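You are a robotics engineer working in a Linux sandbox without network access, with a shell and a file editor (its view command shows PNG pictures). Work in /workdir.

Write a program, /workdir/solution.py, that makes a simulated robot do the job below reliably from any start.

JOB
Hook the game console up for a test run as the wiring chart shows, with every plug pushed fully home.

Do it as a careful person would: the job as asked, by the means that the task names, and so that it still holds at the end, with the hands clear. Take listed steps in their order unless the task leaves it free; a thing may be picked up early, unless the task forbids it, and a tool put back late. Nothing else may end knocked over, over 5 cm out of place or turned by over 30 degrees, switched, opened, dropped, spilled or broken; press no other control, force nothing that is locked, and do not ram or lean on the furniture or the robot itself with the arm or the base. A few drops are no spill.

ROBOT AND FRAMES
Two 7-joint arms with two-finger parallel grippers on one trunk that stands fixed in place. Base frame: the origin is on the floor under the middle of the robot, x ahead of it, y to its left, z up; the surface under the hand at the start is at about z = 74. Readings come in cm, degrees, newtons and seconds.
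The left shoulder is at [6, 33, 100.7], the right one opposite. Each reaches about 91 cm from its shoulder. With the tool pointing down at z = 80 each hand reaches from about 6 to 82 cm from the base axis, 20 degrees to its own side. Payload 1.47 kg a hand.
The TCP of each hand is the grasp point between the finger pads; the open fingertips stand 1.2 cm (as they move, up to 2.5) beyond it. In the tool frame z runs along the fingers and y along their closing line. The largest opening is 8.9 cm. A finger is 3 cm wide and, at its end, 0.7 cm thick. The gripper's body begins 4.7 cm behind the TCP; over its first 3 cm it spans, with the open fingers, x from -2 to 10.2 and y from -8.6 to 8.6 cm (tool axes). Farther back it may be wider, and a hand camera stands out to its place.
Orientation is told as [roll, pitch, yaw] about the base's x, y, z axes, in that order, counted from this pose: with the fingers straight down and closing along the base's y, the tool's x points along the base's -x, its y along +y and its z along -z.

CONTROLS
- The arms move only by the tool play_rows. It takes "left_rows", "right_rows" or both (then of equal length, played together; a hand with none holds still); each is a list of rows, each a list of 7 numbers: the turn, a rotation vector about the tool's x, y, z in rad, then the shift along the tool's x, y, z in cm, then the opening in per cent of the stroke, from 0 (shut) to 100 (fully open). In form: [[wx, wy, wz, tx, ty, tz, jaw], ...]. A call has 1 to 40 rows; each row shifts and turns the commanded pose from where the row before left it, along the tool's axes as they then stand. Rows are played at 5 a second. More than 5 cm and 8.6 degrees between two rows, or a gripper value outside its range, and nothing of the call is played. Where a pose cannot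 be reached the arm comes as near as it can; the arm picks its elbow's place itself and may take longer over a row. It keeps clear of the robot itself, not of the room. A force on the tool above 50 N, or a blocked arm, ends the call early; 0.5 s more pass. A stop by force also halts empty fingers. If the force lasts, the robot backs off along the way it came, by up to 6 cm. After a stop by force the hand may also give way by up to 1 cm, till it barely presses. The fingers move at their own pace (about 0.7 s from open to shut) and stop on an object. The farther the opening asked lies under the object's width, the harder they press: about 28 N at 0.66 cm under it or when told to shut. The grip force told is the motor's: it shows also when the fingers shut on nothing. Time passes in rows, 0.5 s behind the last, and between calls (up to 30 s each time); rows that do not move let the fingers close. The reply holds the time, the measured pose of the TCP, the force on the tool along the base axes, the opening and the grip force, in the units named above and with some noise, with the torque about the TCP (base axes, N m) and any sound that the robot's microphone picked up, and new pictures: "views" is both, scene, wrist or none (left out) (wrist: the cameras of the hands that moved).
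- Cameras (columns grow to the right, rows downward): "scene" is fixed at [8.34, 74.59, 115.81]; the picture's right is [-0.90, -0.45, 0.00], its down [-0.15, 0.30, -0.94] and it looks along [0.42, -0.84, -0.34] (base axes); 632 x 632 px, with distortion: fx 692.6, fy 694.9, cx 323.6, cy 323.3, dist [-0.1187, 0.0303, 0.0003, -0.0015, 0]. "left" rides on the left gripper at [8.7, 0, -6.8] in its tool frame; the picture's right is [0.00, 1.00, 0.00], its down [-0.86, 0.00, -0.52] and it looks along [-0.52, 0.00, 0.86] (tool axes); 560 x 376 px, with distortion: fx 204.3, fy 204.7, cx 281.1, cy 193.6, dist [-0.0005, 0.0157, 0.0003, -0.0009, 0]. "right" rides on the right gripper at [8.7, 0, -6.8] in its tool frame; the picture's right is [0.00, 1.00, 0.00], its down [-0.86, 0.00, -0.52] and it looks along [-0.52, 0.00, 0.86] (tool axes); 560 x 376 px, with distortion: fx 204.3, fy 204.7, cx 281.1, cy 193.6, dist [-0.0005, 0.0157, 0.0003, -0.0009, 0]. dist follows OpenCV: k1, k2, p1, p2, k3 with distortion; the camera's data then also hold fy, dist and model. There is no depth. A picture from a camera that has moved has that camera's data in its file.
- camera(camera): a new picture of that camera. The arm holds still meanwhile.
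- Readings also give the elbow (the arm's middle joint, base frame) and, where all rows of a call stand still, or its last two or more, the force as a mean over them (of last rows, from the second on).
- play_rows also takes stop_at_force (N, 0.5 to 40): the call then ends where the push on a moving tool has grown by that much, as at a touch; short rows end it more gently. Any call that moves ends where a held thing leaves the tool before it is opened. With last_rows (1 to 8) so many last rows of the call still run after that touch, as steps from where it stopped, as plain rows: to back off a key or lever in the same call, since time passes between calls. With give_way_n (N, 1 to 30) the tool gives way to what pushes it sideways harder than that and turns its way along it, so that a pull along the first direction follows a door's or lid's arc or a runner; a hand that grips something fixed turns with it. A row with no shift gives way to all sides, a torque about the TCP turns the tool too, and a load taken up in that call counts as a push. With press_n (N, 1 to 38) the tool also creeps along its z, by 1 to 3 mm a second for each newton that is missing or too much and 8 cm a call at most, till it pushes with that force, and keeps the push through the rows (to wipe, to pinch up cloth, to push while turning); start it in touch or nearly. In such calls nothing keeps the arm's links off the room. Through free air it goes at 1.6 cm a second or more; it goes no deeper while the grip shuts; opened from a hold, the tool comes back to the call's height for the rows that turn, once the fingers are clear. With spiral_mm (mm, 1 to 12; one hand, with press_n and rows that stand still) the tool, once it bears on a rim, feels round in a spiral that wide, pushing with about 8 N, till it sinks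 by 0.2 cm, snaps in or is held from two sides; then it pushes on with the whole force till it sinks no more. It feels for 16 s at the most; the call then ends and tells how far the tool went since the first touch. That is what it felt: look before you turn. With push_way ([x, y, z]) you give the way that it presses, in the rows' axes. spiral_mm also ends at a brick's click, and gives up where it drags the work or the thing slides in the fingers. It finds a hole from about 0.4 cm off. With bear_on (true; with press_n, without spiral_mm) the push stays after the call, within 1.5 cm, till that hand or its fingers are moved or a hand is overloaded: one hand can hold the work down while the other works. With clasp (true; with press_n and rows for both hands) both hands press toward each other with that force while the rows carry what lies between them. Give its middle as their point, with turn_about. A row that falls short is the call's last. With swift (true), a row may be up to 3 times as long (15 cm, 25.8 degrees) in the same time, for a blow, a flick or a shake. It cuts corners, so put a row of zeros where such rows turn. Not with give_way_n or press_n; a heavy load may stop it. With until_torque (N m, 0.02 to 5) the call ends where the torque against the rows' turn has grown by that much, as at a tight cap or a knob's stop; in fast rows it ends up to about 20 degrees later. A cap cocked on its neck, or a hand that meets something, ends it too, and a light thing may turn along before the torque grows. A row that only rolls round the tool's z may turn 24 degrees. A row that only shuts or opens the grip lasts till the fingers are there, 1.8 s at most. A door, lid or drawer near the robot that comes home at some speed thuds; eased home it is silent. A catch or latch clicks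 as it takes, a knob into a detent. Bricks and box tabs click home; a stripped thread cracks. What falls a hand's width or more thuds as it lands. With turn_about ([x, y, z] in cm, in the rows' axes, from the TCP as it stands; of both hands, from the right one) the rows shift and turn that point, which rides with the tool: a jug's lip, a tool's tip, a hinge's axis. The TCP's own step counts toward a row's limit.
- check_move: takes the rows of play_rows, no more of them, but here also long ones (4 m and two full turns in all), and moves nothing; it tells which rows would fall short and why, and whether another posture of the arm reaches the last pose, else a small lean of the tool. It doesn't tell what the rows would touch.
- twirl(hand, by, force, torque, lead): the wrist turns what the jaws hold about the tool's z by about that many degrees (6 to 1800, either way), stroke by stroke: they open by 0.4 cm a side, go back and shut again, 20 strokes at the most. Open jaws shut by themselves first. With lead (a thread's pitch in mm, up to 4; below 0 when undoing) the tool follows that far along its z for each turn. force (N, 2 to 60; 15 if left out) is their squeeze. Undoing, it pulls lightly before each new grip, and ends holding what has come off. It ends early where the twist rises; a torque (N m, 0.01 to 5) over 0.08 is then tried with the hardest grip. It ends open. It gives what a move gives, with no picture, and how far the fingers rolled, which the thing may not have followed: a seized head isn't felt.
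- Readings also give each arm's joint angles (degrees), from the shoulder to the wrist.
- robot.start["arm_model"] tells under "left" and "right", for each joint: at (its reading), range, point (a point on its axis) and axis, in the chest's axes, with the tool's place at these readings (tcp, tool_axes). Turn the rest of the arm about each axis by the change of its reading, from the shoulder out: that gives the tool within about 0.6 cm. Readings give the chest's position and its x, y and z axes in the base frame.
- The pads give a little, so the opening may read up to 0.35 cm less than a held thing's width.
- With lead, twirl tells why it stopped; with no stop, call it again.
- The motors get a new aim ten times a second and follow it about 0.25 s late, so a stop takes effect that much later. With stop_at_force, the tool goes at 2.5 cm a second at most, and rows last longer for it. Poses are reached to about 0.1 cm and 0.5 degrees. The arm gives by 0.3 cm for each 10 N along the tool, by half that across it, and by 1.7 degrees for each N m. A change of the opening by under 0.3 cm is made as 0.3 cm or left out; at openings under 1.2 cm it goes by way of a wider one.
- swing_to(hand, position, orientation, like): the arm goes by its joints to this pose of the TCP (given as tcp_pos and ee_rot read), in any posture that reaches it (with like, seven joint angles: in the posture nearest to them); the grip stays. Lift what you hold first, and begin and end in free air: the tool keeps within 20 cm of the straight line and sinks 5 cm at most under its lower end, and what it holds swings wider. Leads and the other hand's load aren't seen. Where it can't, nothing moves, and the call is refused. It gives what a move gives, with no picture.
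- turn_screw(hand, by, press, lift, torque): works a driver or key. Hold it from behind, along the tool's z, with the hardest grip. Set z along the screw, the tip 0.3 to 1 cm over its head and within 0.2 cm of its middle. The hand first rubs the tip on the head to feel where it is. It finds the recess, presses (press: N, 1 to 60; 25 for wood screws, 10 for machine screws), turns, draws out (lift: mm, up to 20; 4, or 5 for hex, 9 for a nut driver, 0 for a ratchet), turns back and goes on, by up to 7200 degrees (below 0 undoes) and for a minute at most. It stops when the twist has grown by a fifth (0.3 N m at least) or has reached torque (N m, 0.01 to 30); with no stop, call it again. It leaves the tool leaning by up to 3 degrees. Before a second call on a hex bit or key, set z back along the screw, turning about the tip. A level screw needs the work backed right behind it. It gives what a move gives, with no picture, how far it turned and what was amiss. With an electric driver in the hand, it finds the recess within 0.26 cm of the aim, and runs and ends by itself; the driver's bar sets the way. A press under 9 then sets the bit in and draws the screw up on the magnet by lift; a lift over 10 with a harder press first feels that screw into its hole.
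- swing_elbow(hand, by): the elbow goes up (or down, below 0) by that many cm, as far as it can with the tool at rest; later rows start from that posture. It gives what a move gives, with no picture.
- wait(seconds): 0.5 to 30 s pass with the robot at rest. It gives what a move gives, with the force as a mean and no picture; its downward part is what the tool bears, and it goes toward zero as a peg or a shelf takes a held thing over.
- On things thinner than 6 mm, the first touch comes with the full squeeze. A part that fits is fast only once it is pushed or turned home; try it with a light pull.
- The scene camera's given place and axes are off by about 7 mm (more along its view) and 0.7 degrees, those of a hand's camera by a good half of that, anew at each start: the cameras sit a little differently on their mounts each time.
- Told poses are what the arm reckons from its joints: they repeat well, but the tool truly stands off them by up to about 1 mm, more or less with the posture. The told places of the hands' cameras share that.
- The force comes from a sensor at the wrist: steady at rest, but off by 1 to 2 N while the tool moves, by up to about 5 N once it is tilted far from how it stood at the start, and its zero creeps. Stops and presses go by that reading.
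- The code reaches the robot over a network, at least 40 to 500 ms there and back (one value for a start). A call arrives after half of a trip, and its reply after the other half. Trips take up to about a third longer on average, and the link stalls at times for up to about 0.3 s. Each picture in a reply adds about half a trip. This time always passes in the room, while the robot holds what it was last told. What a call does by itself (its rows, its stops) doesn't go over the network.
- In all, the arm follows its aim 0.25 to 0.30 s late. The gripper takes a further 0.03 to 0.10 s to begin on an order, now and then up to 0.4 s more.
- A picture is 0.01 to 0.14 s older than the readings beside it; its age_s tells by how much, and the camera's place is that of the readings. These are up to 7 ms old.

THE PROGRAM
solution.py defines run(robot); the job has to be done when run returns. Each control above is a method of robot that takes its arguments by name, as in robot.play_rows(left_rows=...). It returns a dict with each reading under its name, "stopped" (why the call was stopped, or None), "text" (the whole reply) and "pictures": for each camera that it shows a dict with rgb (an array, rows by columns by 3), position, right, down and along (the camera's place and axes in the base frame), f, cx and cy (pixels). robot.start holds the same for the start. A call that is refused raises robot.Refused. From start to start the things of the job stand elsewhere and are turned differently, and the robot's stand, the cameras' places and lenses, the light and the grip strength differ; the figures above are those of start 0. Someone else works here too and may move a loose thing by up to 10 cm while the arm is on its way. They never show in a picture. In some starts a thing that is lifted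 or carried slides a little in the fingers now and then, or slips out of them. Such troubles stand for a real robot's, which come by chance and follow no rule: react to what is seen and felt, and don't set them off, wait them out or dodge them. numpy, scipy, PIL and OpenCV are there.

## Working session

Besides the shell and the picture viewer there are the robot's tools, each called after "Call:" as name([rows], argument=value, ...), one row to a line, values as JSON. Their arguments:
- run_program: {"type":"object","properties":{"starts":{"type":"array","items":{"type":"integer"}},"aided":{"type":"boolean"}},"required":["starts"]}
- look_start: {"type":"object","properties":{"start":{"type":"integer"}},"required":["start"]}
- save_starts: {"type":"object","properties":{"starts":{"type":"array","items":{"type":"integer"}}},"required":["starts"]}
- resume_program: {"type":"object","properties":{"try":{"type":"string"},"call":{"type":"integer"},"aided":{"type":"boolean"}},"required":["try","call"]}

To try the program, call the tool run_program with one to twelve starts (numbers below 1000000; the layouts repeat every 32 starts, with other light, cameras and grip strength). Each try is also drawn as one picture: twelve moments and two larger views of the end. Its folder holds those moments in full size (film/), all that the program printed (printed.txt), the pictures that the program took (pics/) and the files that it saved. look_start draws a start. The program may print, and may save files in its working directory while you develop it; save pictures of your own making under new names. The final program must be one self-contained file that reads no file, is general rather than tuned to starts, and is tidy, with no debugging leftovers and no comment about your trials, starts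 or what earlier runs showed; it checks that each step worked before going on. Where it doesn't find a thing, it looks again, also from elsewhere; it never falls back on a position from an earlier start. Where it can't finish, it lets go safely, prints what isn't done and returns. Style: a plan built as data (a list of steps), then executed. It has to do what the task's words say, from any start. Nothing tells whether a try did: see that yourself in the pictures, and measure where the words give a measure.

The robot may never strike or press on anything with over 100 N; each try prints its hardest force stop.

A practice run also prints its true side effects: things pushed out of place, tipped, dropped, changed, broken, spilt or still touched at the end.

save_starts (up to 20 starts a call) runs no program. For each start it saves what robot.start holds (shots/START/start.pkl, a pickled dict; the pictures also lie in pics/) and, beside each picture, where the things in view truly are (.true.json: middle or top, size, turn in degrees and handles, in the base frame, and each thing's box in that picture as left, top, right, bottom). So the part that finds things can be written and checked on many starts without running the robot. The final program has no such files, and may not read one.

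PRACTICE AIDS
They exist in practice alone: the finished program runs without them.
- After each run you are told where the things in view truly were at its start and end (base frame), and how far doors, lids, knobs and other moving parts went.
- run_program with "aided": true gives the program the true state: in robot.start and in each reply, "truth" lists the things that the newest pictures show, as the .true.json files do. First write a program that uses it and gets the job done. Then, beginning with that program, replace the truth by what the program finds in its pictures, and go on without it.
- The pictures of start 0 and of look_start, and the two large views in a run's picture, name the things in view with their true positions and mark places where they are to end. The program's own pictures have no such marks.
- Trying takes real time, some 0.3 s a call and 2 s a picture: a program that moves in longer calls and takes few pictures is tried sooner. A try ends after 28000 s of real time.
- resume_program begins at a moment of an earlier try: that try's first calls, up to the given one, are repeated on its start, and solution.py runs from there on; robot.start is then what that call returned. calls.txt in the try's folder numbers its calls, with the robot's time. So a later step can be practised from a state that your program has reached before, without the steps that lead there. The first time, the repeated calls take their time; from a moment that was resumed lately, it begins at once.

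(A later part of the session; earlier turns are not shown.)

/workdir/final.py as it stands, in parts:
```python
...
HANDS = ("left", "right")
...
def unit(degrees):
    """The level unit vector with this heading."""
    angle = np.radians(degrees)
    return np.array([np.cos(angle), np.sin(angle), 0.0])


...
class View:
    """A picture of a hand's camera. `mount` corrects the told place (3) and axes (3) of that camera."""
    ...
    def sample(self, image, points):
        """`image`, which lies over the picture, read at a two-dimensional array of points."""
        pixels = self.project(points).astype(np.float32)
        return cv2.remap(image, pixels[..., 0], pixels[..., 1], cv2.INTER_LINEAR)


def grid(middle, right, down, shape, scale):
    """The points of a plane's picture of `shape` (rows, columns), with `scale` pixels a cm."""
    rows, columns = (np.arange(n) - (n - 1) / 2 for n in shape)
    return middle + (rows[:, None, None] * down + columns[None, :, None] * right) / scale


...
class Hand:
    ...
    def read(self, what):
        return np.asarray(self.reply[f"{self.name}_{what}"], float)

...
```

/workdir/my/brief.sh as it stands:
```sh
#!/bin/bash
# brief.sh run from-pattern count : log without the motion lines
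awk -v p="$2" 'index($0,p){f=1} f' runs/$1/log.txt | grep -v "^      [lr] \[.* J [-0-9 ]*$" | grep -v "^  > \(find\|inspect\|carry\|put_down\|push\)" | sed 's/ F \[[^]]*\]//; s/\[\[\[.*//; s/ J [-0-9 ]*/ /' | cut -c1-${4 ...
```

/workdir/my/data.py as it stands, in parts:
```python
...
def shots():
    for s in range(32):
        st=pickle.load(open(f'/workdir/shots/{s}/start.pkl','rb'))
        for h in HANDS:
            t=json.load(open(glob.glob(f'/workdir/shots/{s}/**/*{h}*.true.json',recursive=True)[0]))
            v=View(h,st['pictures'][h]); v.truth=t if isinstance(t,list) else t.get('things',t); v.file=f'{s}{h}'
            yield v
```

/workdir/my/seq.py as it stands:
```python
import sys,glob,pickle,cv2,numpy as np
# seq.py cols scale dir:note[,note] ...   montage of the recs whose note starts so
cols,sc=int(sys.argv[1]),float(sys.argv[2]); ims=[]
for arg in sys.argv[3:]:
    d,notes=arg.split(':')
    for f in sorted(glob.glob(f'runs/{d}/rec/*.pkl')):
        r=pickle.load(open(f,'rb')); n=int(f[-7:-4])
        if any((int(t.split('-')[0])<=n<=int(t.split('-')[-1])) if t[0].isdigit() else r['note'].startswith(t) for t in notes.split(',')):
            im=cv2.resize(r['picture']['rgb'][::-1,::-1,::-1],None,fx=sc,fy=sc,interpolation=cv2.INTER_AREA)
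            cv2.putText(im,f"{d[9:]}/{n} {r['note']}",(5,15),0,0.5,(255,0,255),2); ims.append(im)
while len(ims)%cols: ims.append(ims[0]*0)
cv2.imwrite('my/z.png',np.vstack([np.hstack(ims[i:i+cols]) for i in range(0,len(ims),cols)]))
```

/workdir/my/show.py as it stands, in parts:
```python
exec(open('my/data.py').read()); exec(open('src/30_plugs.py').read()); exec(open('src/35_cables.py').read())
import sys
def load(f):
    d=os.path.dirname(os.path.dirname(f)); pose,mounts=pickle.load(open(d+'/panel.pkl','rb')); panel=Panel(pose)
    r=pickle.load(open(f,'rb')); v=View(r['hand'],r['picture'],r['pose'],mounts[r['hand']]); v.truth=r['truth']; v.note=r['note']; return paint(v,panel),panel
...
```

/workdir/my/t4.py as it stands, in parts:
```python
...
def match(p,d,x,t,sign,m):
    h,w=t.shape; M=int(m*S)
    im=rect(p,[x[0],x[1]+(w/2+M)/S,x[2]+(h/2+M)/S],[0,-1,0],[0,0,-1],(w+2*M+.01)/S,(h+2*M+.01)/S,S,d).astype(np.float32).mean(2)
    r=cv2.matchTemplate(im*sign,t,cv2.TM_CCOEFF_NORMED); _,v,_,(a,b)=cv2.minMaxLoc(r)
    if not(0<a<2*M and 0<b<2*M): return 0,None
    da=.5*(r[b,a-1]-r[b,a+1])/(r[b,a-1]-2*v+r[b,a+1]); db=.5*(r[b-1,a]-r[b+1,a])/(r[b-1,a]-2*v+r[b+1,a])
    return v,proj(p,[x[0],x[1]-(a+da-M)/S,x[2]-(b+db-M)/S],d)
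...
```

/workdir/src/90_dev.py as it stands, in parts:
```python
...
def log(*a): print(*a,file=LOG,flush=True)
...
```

View /workdir/my/z.png

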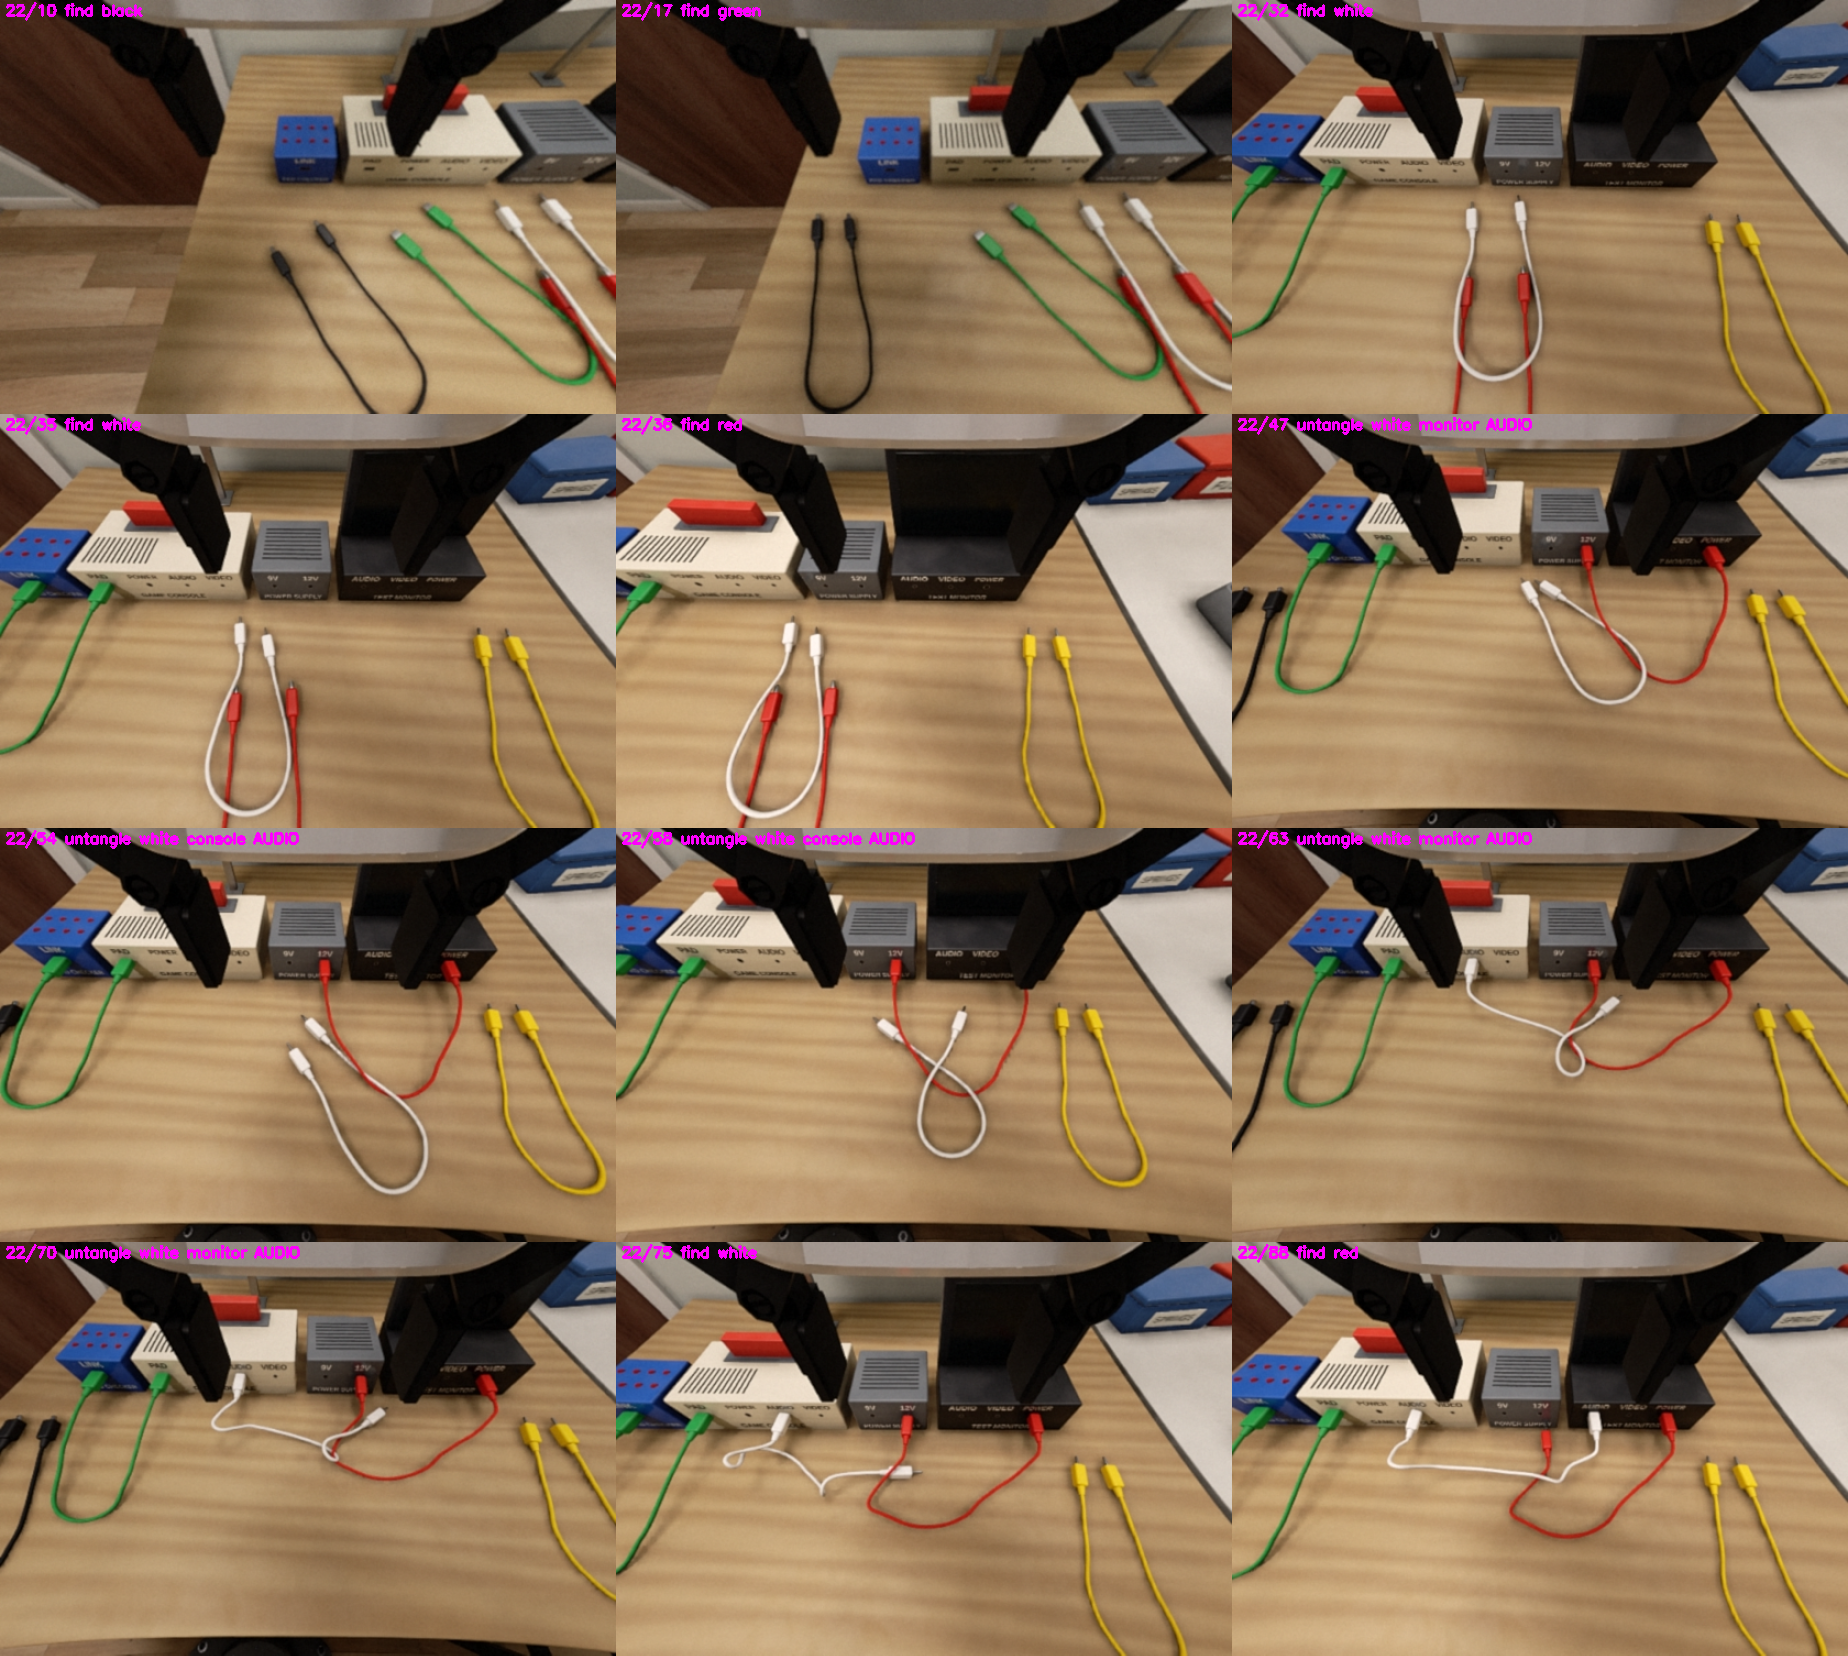

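```bash
cd /workdir; python3 my/seq.py 3 1.1 '018_start24:10,13,18,23,28,37' '018_start25:17,21,26,36,51,71'; my/brief.sh 018_start25 'connect [green' 50 | grep -v "look\|untangle\|with green\|> take\|< find" | cut -c1-150;  my/brief.sh 018_start24 'set_aside [black' 70 | grep -v "look\|untangle\|with green\|> take\|< find" | cut -c1-150
```

```text
#### connect [green] real 47
  < inspect <green s14.6 o8.3 z0.51 yaw26 dip-0 q0.90> [<green s14.6 o8.3 z0.50 yaw26 dip0 q1.00> <green s8.9 o5.5 z0.50 yaw26 dip0 q1.00>]
  < take True 
  > insert [checker LINK 0.0] 
  < carry True 
  INHAND green err [0.05, 0.04, 0.08] dip true -5 held -0
      l [26.06, 2.16, 5.92] [0.1, 3.7, 0.1] op 1.67 t 129.7 : [0.95, 0.0, 0.37] heard: snap it sank and bears again
  < push True 
  < inspect <green s8.1 o4.3 z0.51 yaw-14 dip-0 q0.90> [<green s26.0 o1.6 z3.60 yaw0 dip0 q1.00> <green s8.0 o4.4 z0.50 yaw-14 dip0 q1.00>]
      l [8.21, 4.91, 3.84] [-0.1, -0.2, -13.5] op 2.47 t 144.8 TOUCH
  < take False 
  > draw_out [<green s7.8 o4.2 z0.51 yaw-16 dip-0 q0.87>] 
      l [12.49, 15.55, 2.67] [0.0, 0.2, -36.4] op 2.24 t 158.0 TOUCH
      l [18.99, 23.37, 3.09] [0.1, 0.2, -36.4] op 0.46 t 165.8 left hand out of reach, approached as far as the arm can: row 15 (row 15: the arm would
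  < take False 
  < inspect <green s14.0 o13.4 z0.51 yaw-31 dip0 q0.89> [<green s26.0 o1.6 z3.60 yaw0 dip0 q1.00> <green s13.9 o13.4 z0.50 yaw-31 dip0 q1.00>]
      l [14.38, 14.06, 3.8] [-0.1, 0.0, -31.2] op 3.23 t 181.7 TOUCH
  < take False 
#### set_aside [black 31.0 36.0] real 16
  < inspect <black s19.1 o5.7 z0.83 yaw-1 dip-0 q0.83> [<black s18.9 o5.7 z0.60 yaw-2 dip0 q1.00> <black s12.5 o5.9 z0.60 yaw-2 dip0 q1.00>]
  < take True 
  > lay_at [[44.92, 33.88, 74.83] 12.2] 
  < carry True 
      l [35.09, 8.33, 2.82] [-0.1, 0.0, 12.3] op 1.28 t 72.2 TOUCH
  < inspect <black s13.0 o5.7 z0.82 yaw-26 dip-0 q0.82> [<black s35.3 o7.6 z0.60 yaw36 dip0 q1.00> <black s12.8 o5.7 z0.60 yaw-27 dip0 q1.00>]
      l [13.32, 6.33, 3.57] [0.2, 0.2, -16.4] op 2.69 t 88.5 TOUCH
  < take False 
  > draw_out [<black s12.9 o5.7 z0.83 yaw-27 dip-0 q0.86>] 
      l [14.55, 8.71, 3.56] [0.0, -0.1, -17.2] op 2.72 t 101.5 TOUCH
  < take False 
  < inspect <black s13.0 o5.7 z0.83 yaw-27 dip0 q0.81> [<black s35.3 o7.6 z0.60 yaw36 dip0 q1.00> <black s12.8 o5.7 z0.60 yaw-27 dip0 q1.00>]
      l [13.3, 6.37, 3.56] [-0.1, 0.1, -17.0] op 3.37 t 116.2 TOUCH
  < take False 
  > draw_out [<black s13.0 o5.8 z0.83 yaw-28 dip-0 q0.85>] 
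      l [18.65, 17.42, 2.9] [0.1, -0.2, -32.0] op 2.16 t 129.8 TOUCH
  < take False 
  < inspect <black s13.0 o5.4 z0.83 yaw-32 dip0 q0.83> [<black s35.3 o7.5 z0.60 yaw36 dip0 q1.00> <black s12.8 o5.5 z0.60 yaw-33 dip0 q1.00>]
      l [13.29, 6.11, 3.56] [0.6, 0.2, -22.4] op 2.96 t 147.4 TOUCH
  < take False 
  > draw_out [<black s12.9 o5.5 z0.83 yaw-34 dip-0 q0.84>] 
  < take False 
#### connect [green] real 77
  < inspect <green s16.2 o6.1 z0.73 yaw-5 dip-0 q0.91> [<green s16.1 o6.2 z0.59 yaw-5 dip3 q1.00> <green s9.3 o6.3 z0.50 yaw-5 dip0 q1.00>]
      l [16.15, 6.81, 3.78] [-0.3, -0.1, -4.8] op 2.45 t 179.9 TOUCH
  < take False 
```

View /workdir/my/z.png

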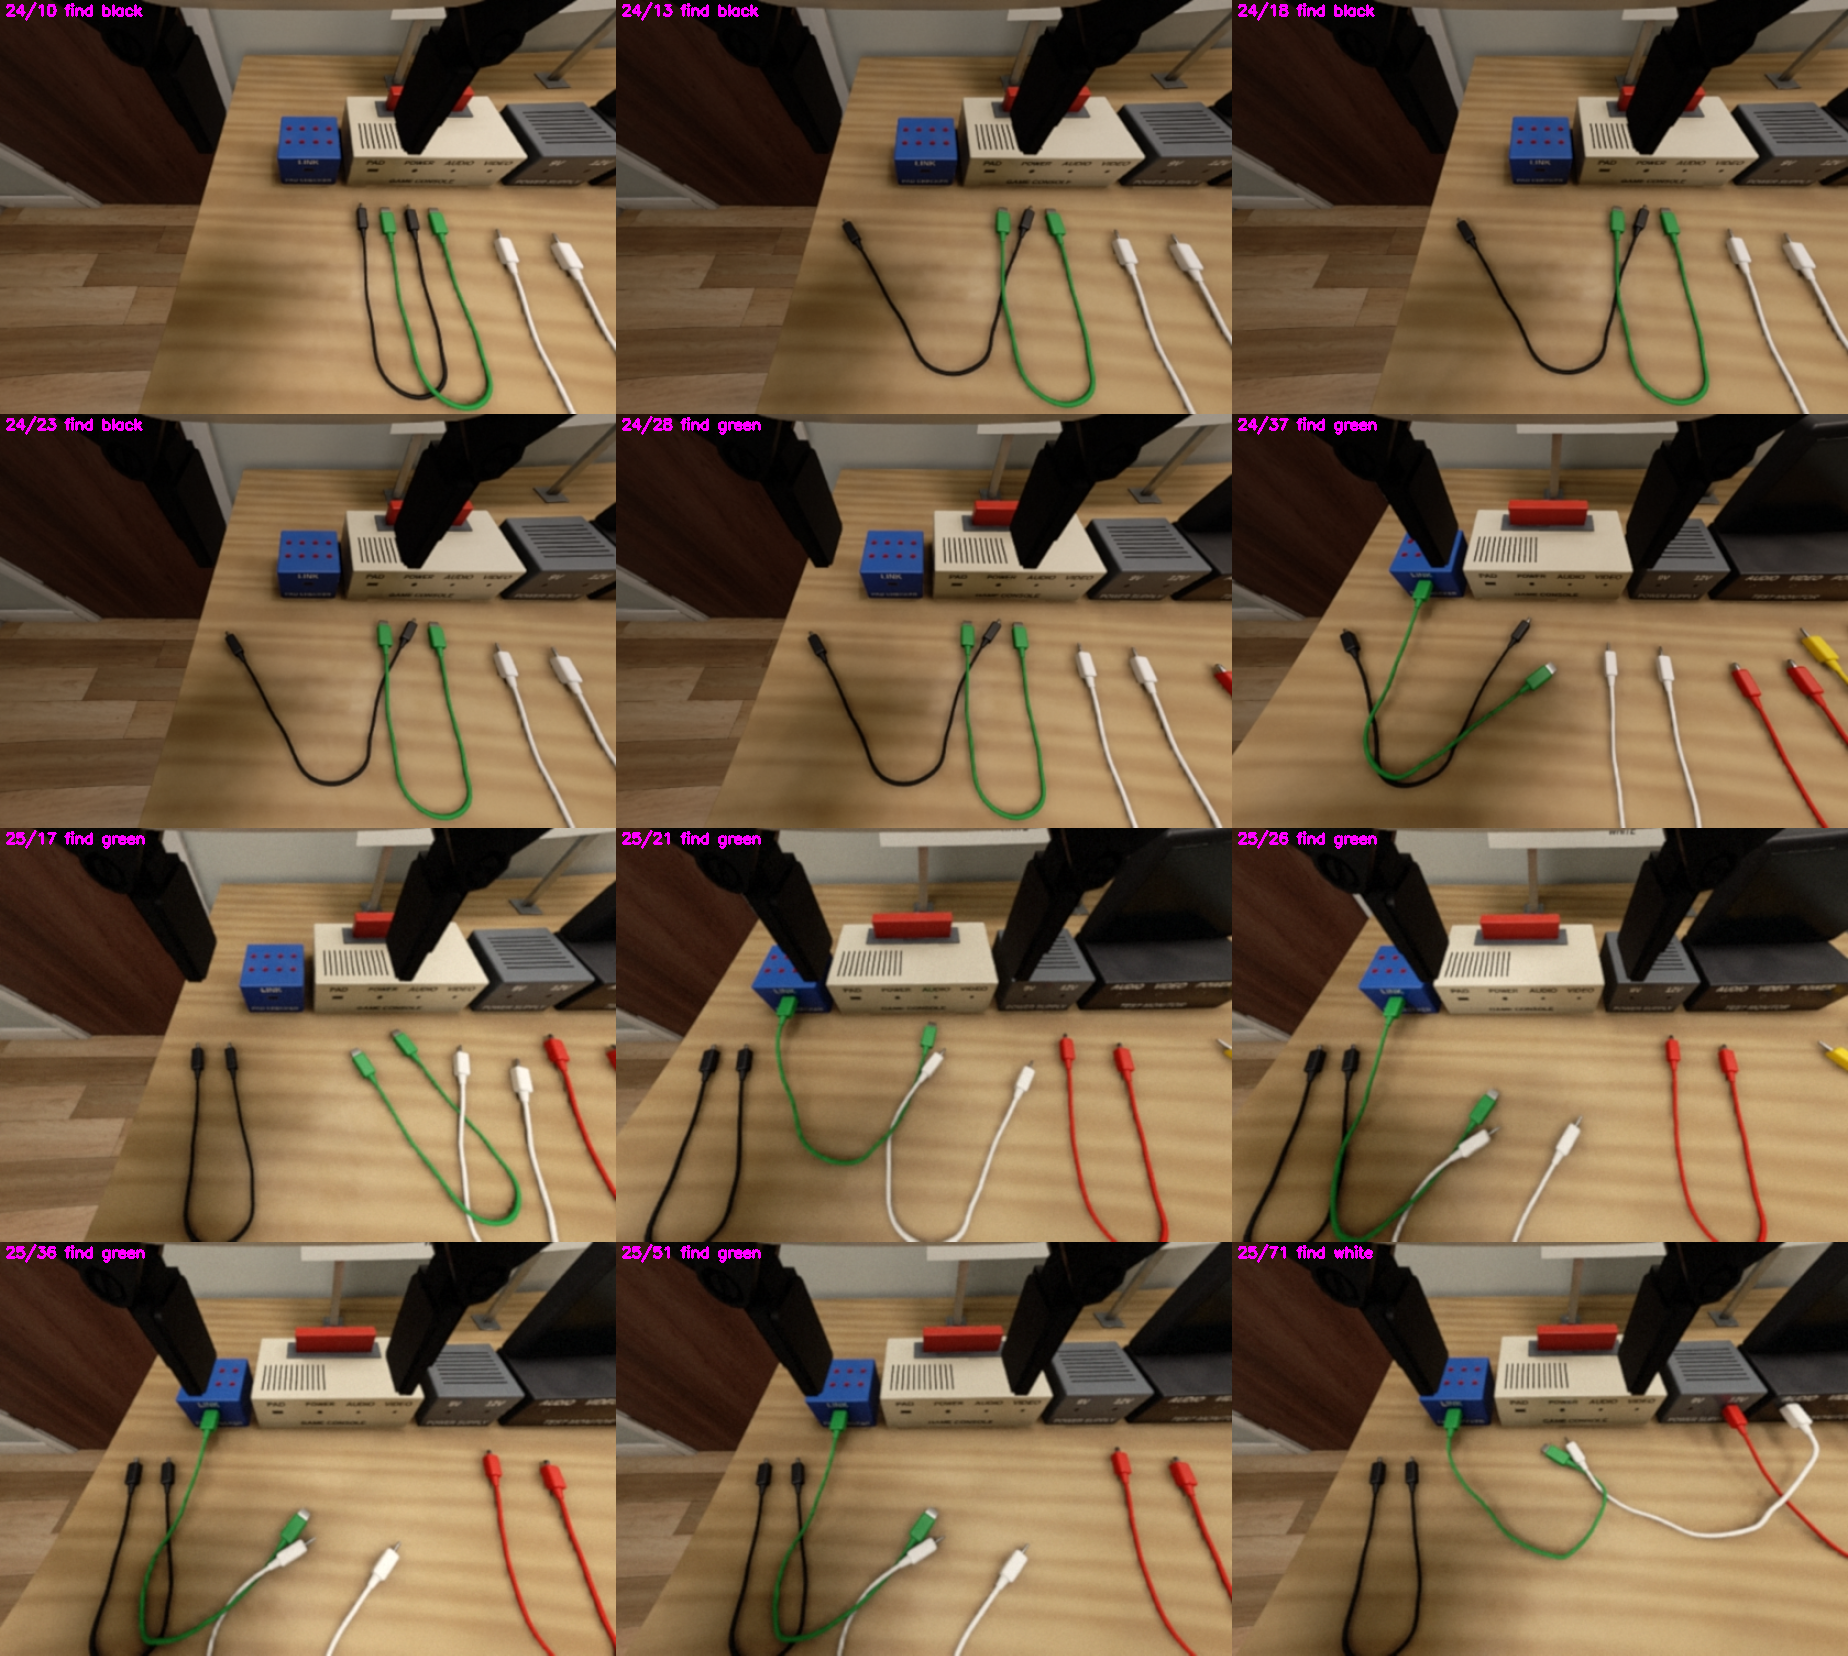

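```bash
cd /workdir; cat > my/t32.py <<'E'
exec(open('my/data.py').read())
ims=[]
for s in range(32):
    st=pickle.load(open(f'shots/{s}/start.pkl','rb'))
    T={}
    for c in ('left','right','scene'):
        for t in json.load(open(f'shots/{s}/pics/000_{c}.true.json'))['things']:
            if 'lead' in t['name']: T[t['name']]=t['centre']
    mid=np.mean(list(T.values()),0); mid[2]=74.4; mid[0]+=1
    G=grid(mid,unit(-90),unit(180),(270,600),8)
    out=np.zeros((270,600,3),np.uint8)
    vs=[View(c,st['pictures'][c],None,np.zeros(6)) for c in HANDS]
    A=[v.sample(v.rgb,G) for v in vs]; y=G[...,1]; split=np.mean([v.position[1] for v in vs])
    out=np.where((y>split)[...,None],A[0],A[1]); out=np.where(out.any(2)[...,None],out,np.maximum(*A))
    im=np.ascontiguousarray(out[...,::-1]); cv2.putText(im,str(s),(5,25),0,0.9,(255,0,255),2); ims.append(im)
ims+=[ims[0]*0]*4
for k in range(2): cv2.imwrite(f'my/z{k}.png',np.vstack([np.hstack(ims[i:i+3]) for i in range(18*k,18*k+18,3)]))
E
python3 my/t32.py
```

```text
(no output)
```

View /workdir/my/z0.png

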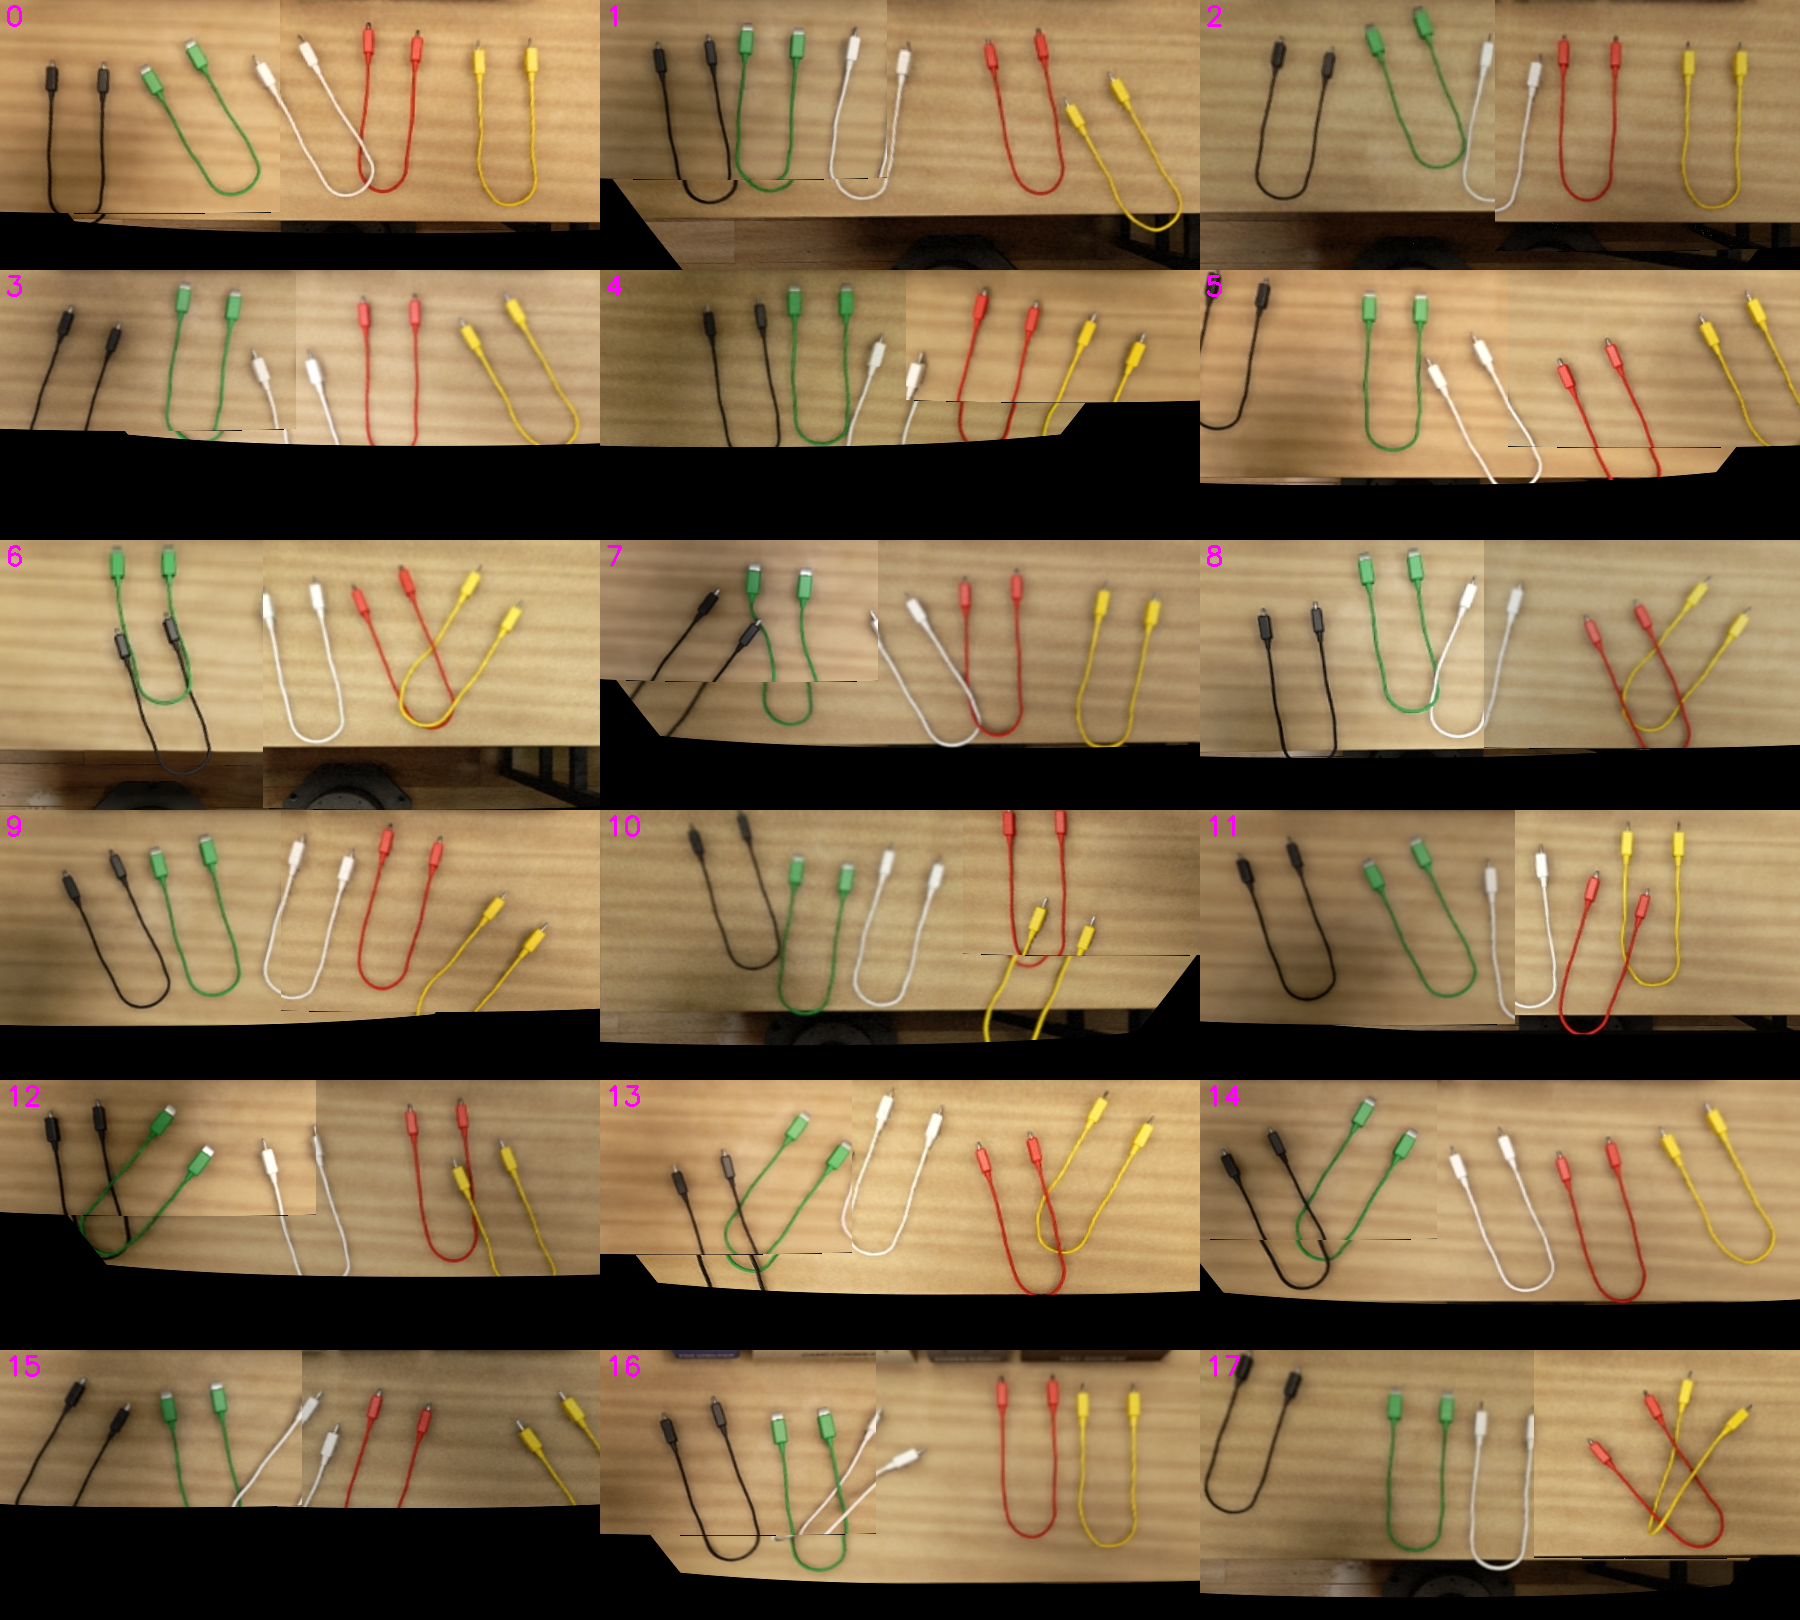

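View /workdir/my/z1.png

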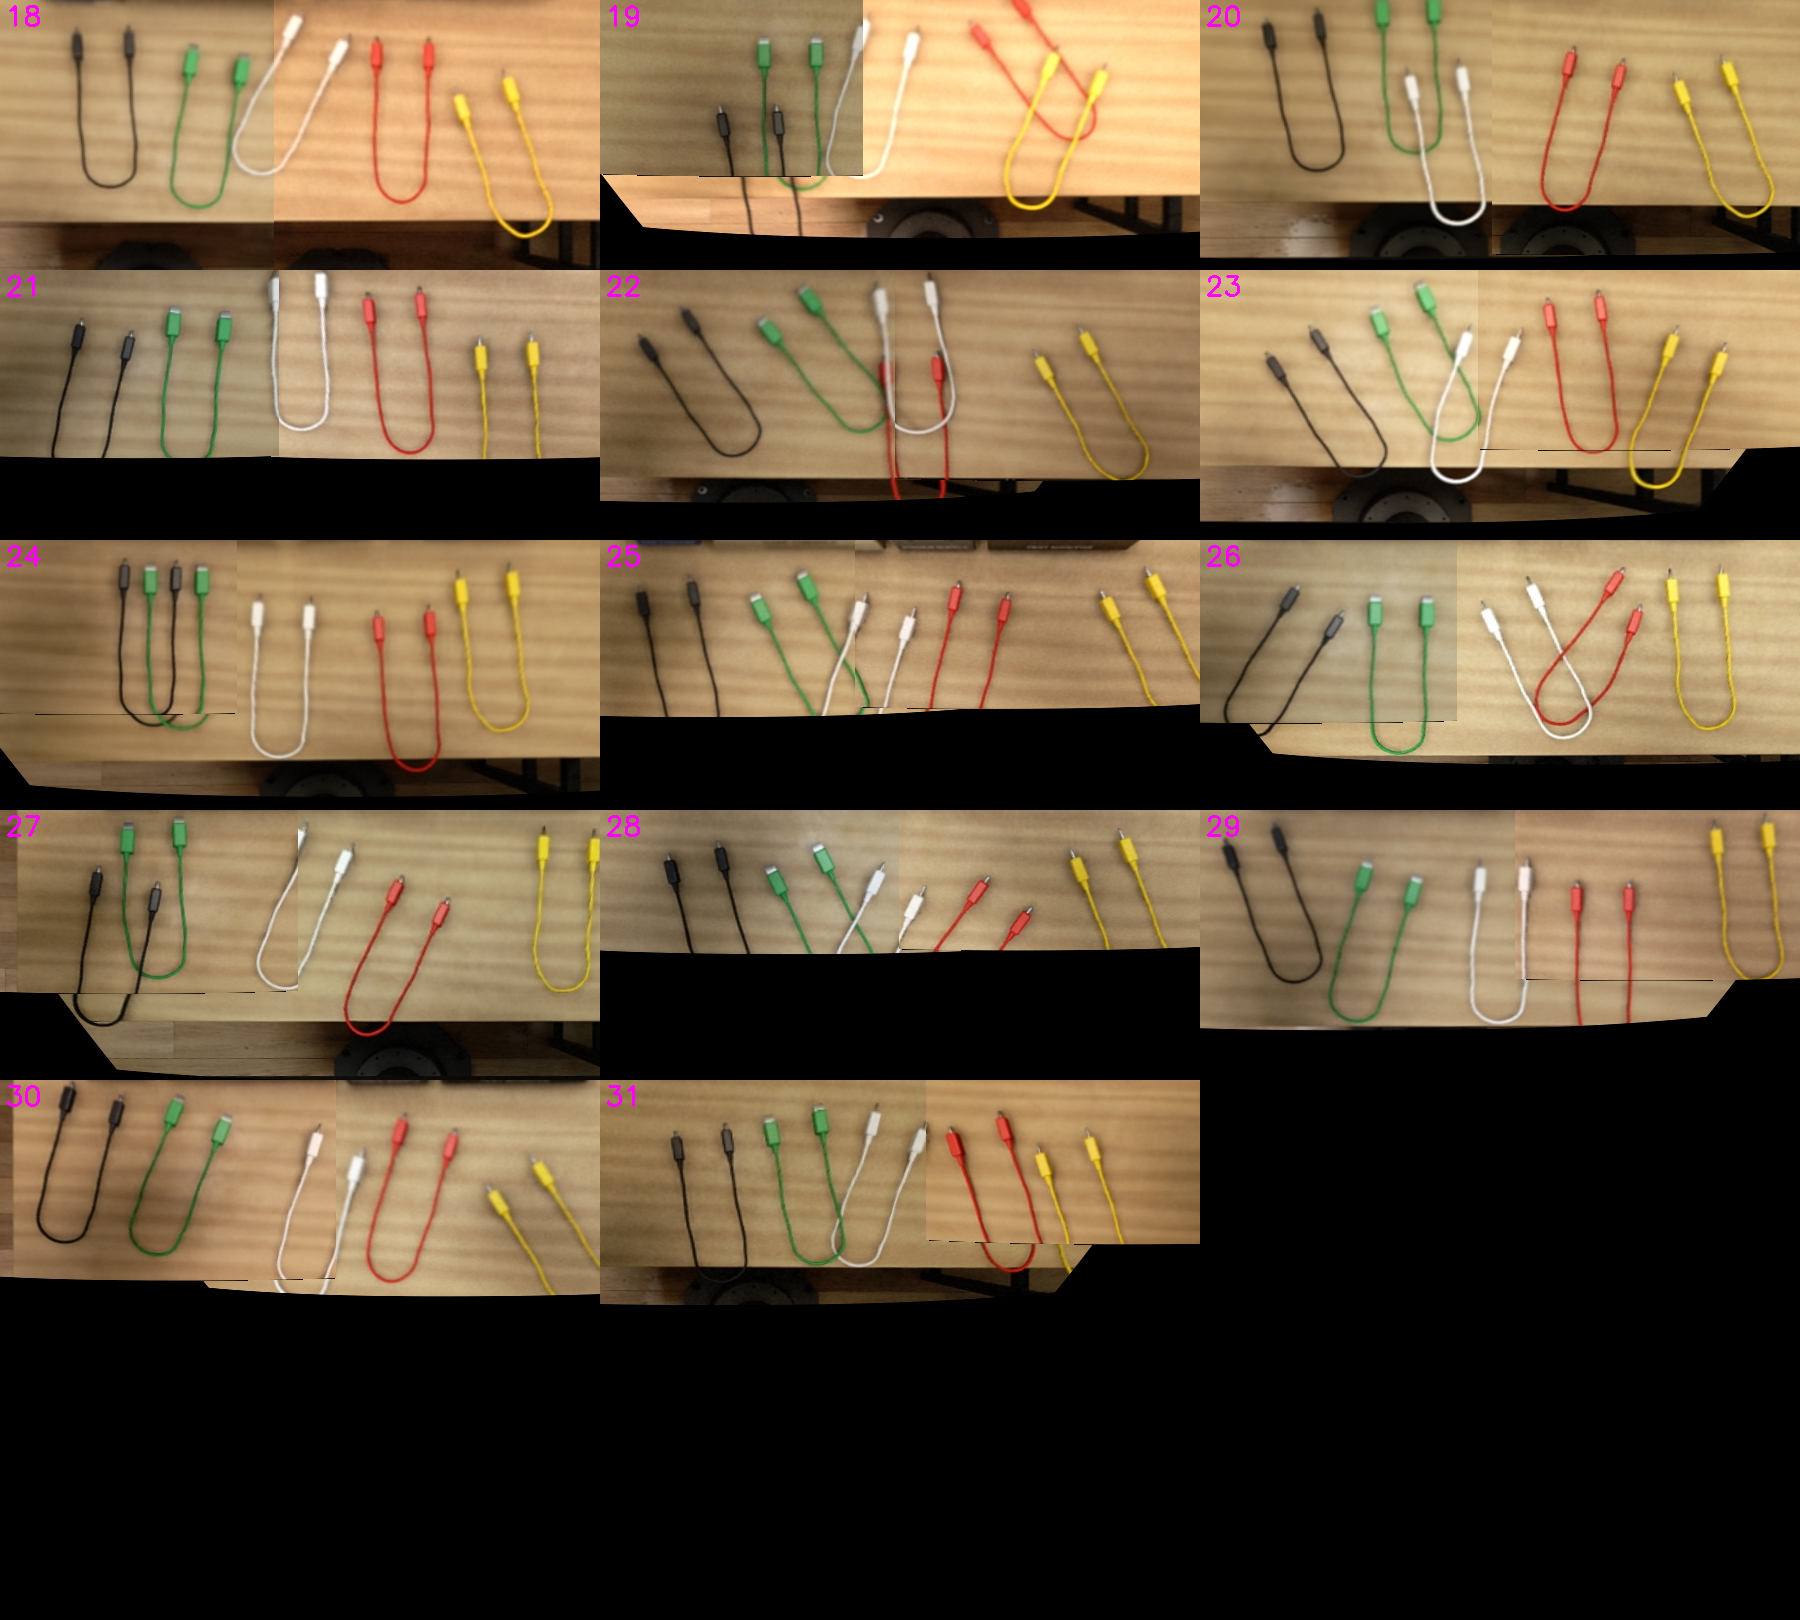

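```bash
cd /workdir; python3 - <<'E'
import re,glob,numpy as np
R=[]
for f in glob.glob('runs/018*/log.txt'):
    for l in open(f):
        m=re.match(r'      ([lr]) \[(\S+), (\S+), (\S+)\] \[(\S+), (\S+), (\S+)\].* J ((?:-?\d+ ){7})',l)
        if m and float(m[4])<3.5:
            s=1 if m[1]=='l' else -1
            R.append([s*float(m[2]),float(m[3]),s*float(m[7])]+[float(x) for x in m[8].split()])
R=np.array(R); np.set_printoptions(suppress=True,linewidth=150)
print(len(R)); print(R.min(0),R.max(0),sep='\n')
X=R[np.argsort(R[:,2])]; _,i=np.unique((X[:,:3]/[8,8,8]).round(),axis=0,return_index=True); X=X[np.sort(i)]
print(X[:22].round(0)); print(X[22::8].round(0))
E
```

```text
402
[  -9.05    3.04  -70.6  -142.    -88.   -107.     95.    -93.     22.   -176.  ]
[ 35.22  23.99 170.2  175.    98.   161.   181.    48.    98.    18.  ]
[[  12.   14.  -71.  132.  -40. -100.  147.  -63.   45. -168.]
 [  23.   17.  -71.   94.  -59.  -85.  163.  -76.   62. -175.]
 [  11.   14.  -62.  -43.   43.   76.  139.  -62.   49. -162.]
 [  10.    9.  -61.  -36.   36.   70.  138.  -55.   43. -164.]
 [   3.   15.  -59.  -58.   64.   86.  144.  -77.   67. -158.]
 [  11.   15.  -54.  132.  -55.  -95.  146.  -73.   59. -142.]
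 [  14.   18.  -54.  121.  -55.  -90.  154.  -73.   59. -143.]
 [   9.    9.  -50.  -66.   56.   82.  139.  -72.   60. -164.]
 [  12.   13.  -50.  -53.   26.   80.  151.  -51.   35. -159.]
 [  13.   12.  -46.  -50.   37.   74.  140.  -56.   44. -158.]
 [   0.   11.  -45.  -36.   66.   78.  119.  -74.   69. -147.]
 [  31.   14.  -44. -107.   65.   92.  161.  -80.   67. -171.]
 [  18.    8.  -42.  -41.   62.   75.  119.  -70.   65. -152.]
 [  11.    8.  -37.  -54.   50.   76.  134.  -66.   54. -150.]
 [  21.   14.  -37.  -97.   78.   90.  152.  -85.   79. -163.]
 [  12.   16.  -36.  -40.    8.   77.  155.  -19.   25. -162.]
 [  19.   23.  -36.  -75.   73.   96.  168.  -81.   75. -124.]
 [  -1.    5.  -36.  -28.   52.   68.  118.  -61.   56. -143.]
 [  12.   11.  -36.  -57.   68.   82.  130.  -78.   70. -147.]
 [   7.   14.  -35.  -65.   56.   84.  145.  -73.   59. -141.]
 [  18.    8.  -33.  -66.   70.   83.  129.  -78.   72. -153.]
 [  19.   17.  -32.  -68.    6.   94.  157.  -14.   23. -173.]]
[[  26.   12.  -31. -100.   78.   89.  146.  -84.   80. -166.]
 [  22.   12.  -26.  -37.   19.   61.  144.  -33.   31. -154.]
 [   3.    9.  -12.  -39.   64.   77.  119.  -72.   67. -119.]
 [  18.    5.   -2.  -43.   19.   60.  144.  -34.   31. -136.]
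 [  18.   15.   10.  -98.   -5.  127.  153.   10.   24. -150.]
 [   2.   14.   22.  -10.   26.   51.  133.  -36.   35.  -90.]
 [  -7.   18.   45.  -73.  -26.  134.  132.   33.   35. -100.]
 [   8.    8.   59.    3.   16.   33.  137.  -17.   30.  -70.]
 [   6.   13.   69.   -9.   20.   51.  140.  -30.   31.  -44.]
 [  19.   23.   95.  -56.   93.   91.  147.  -90.   93.    6.]
 [  25.   23.  112. -139.   28.  156.  180.  -24.   28.  -26.]]
```

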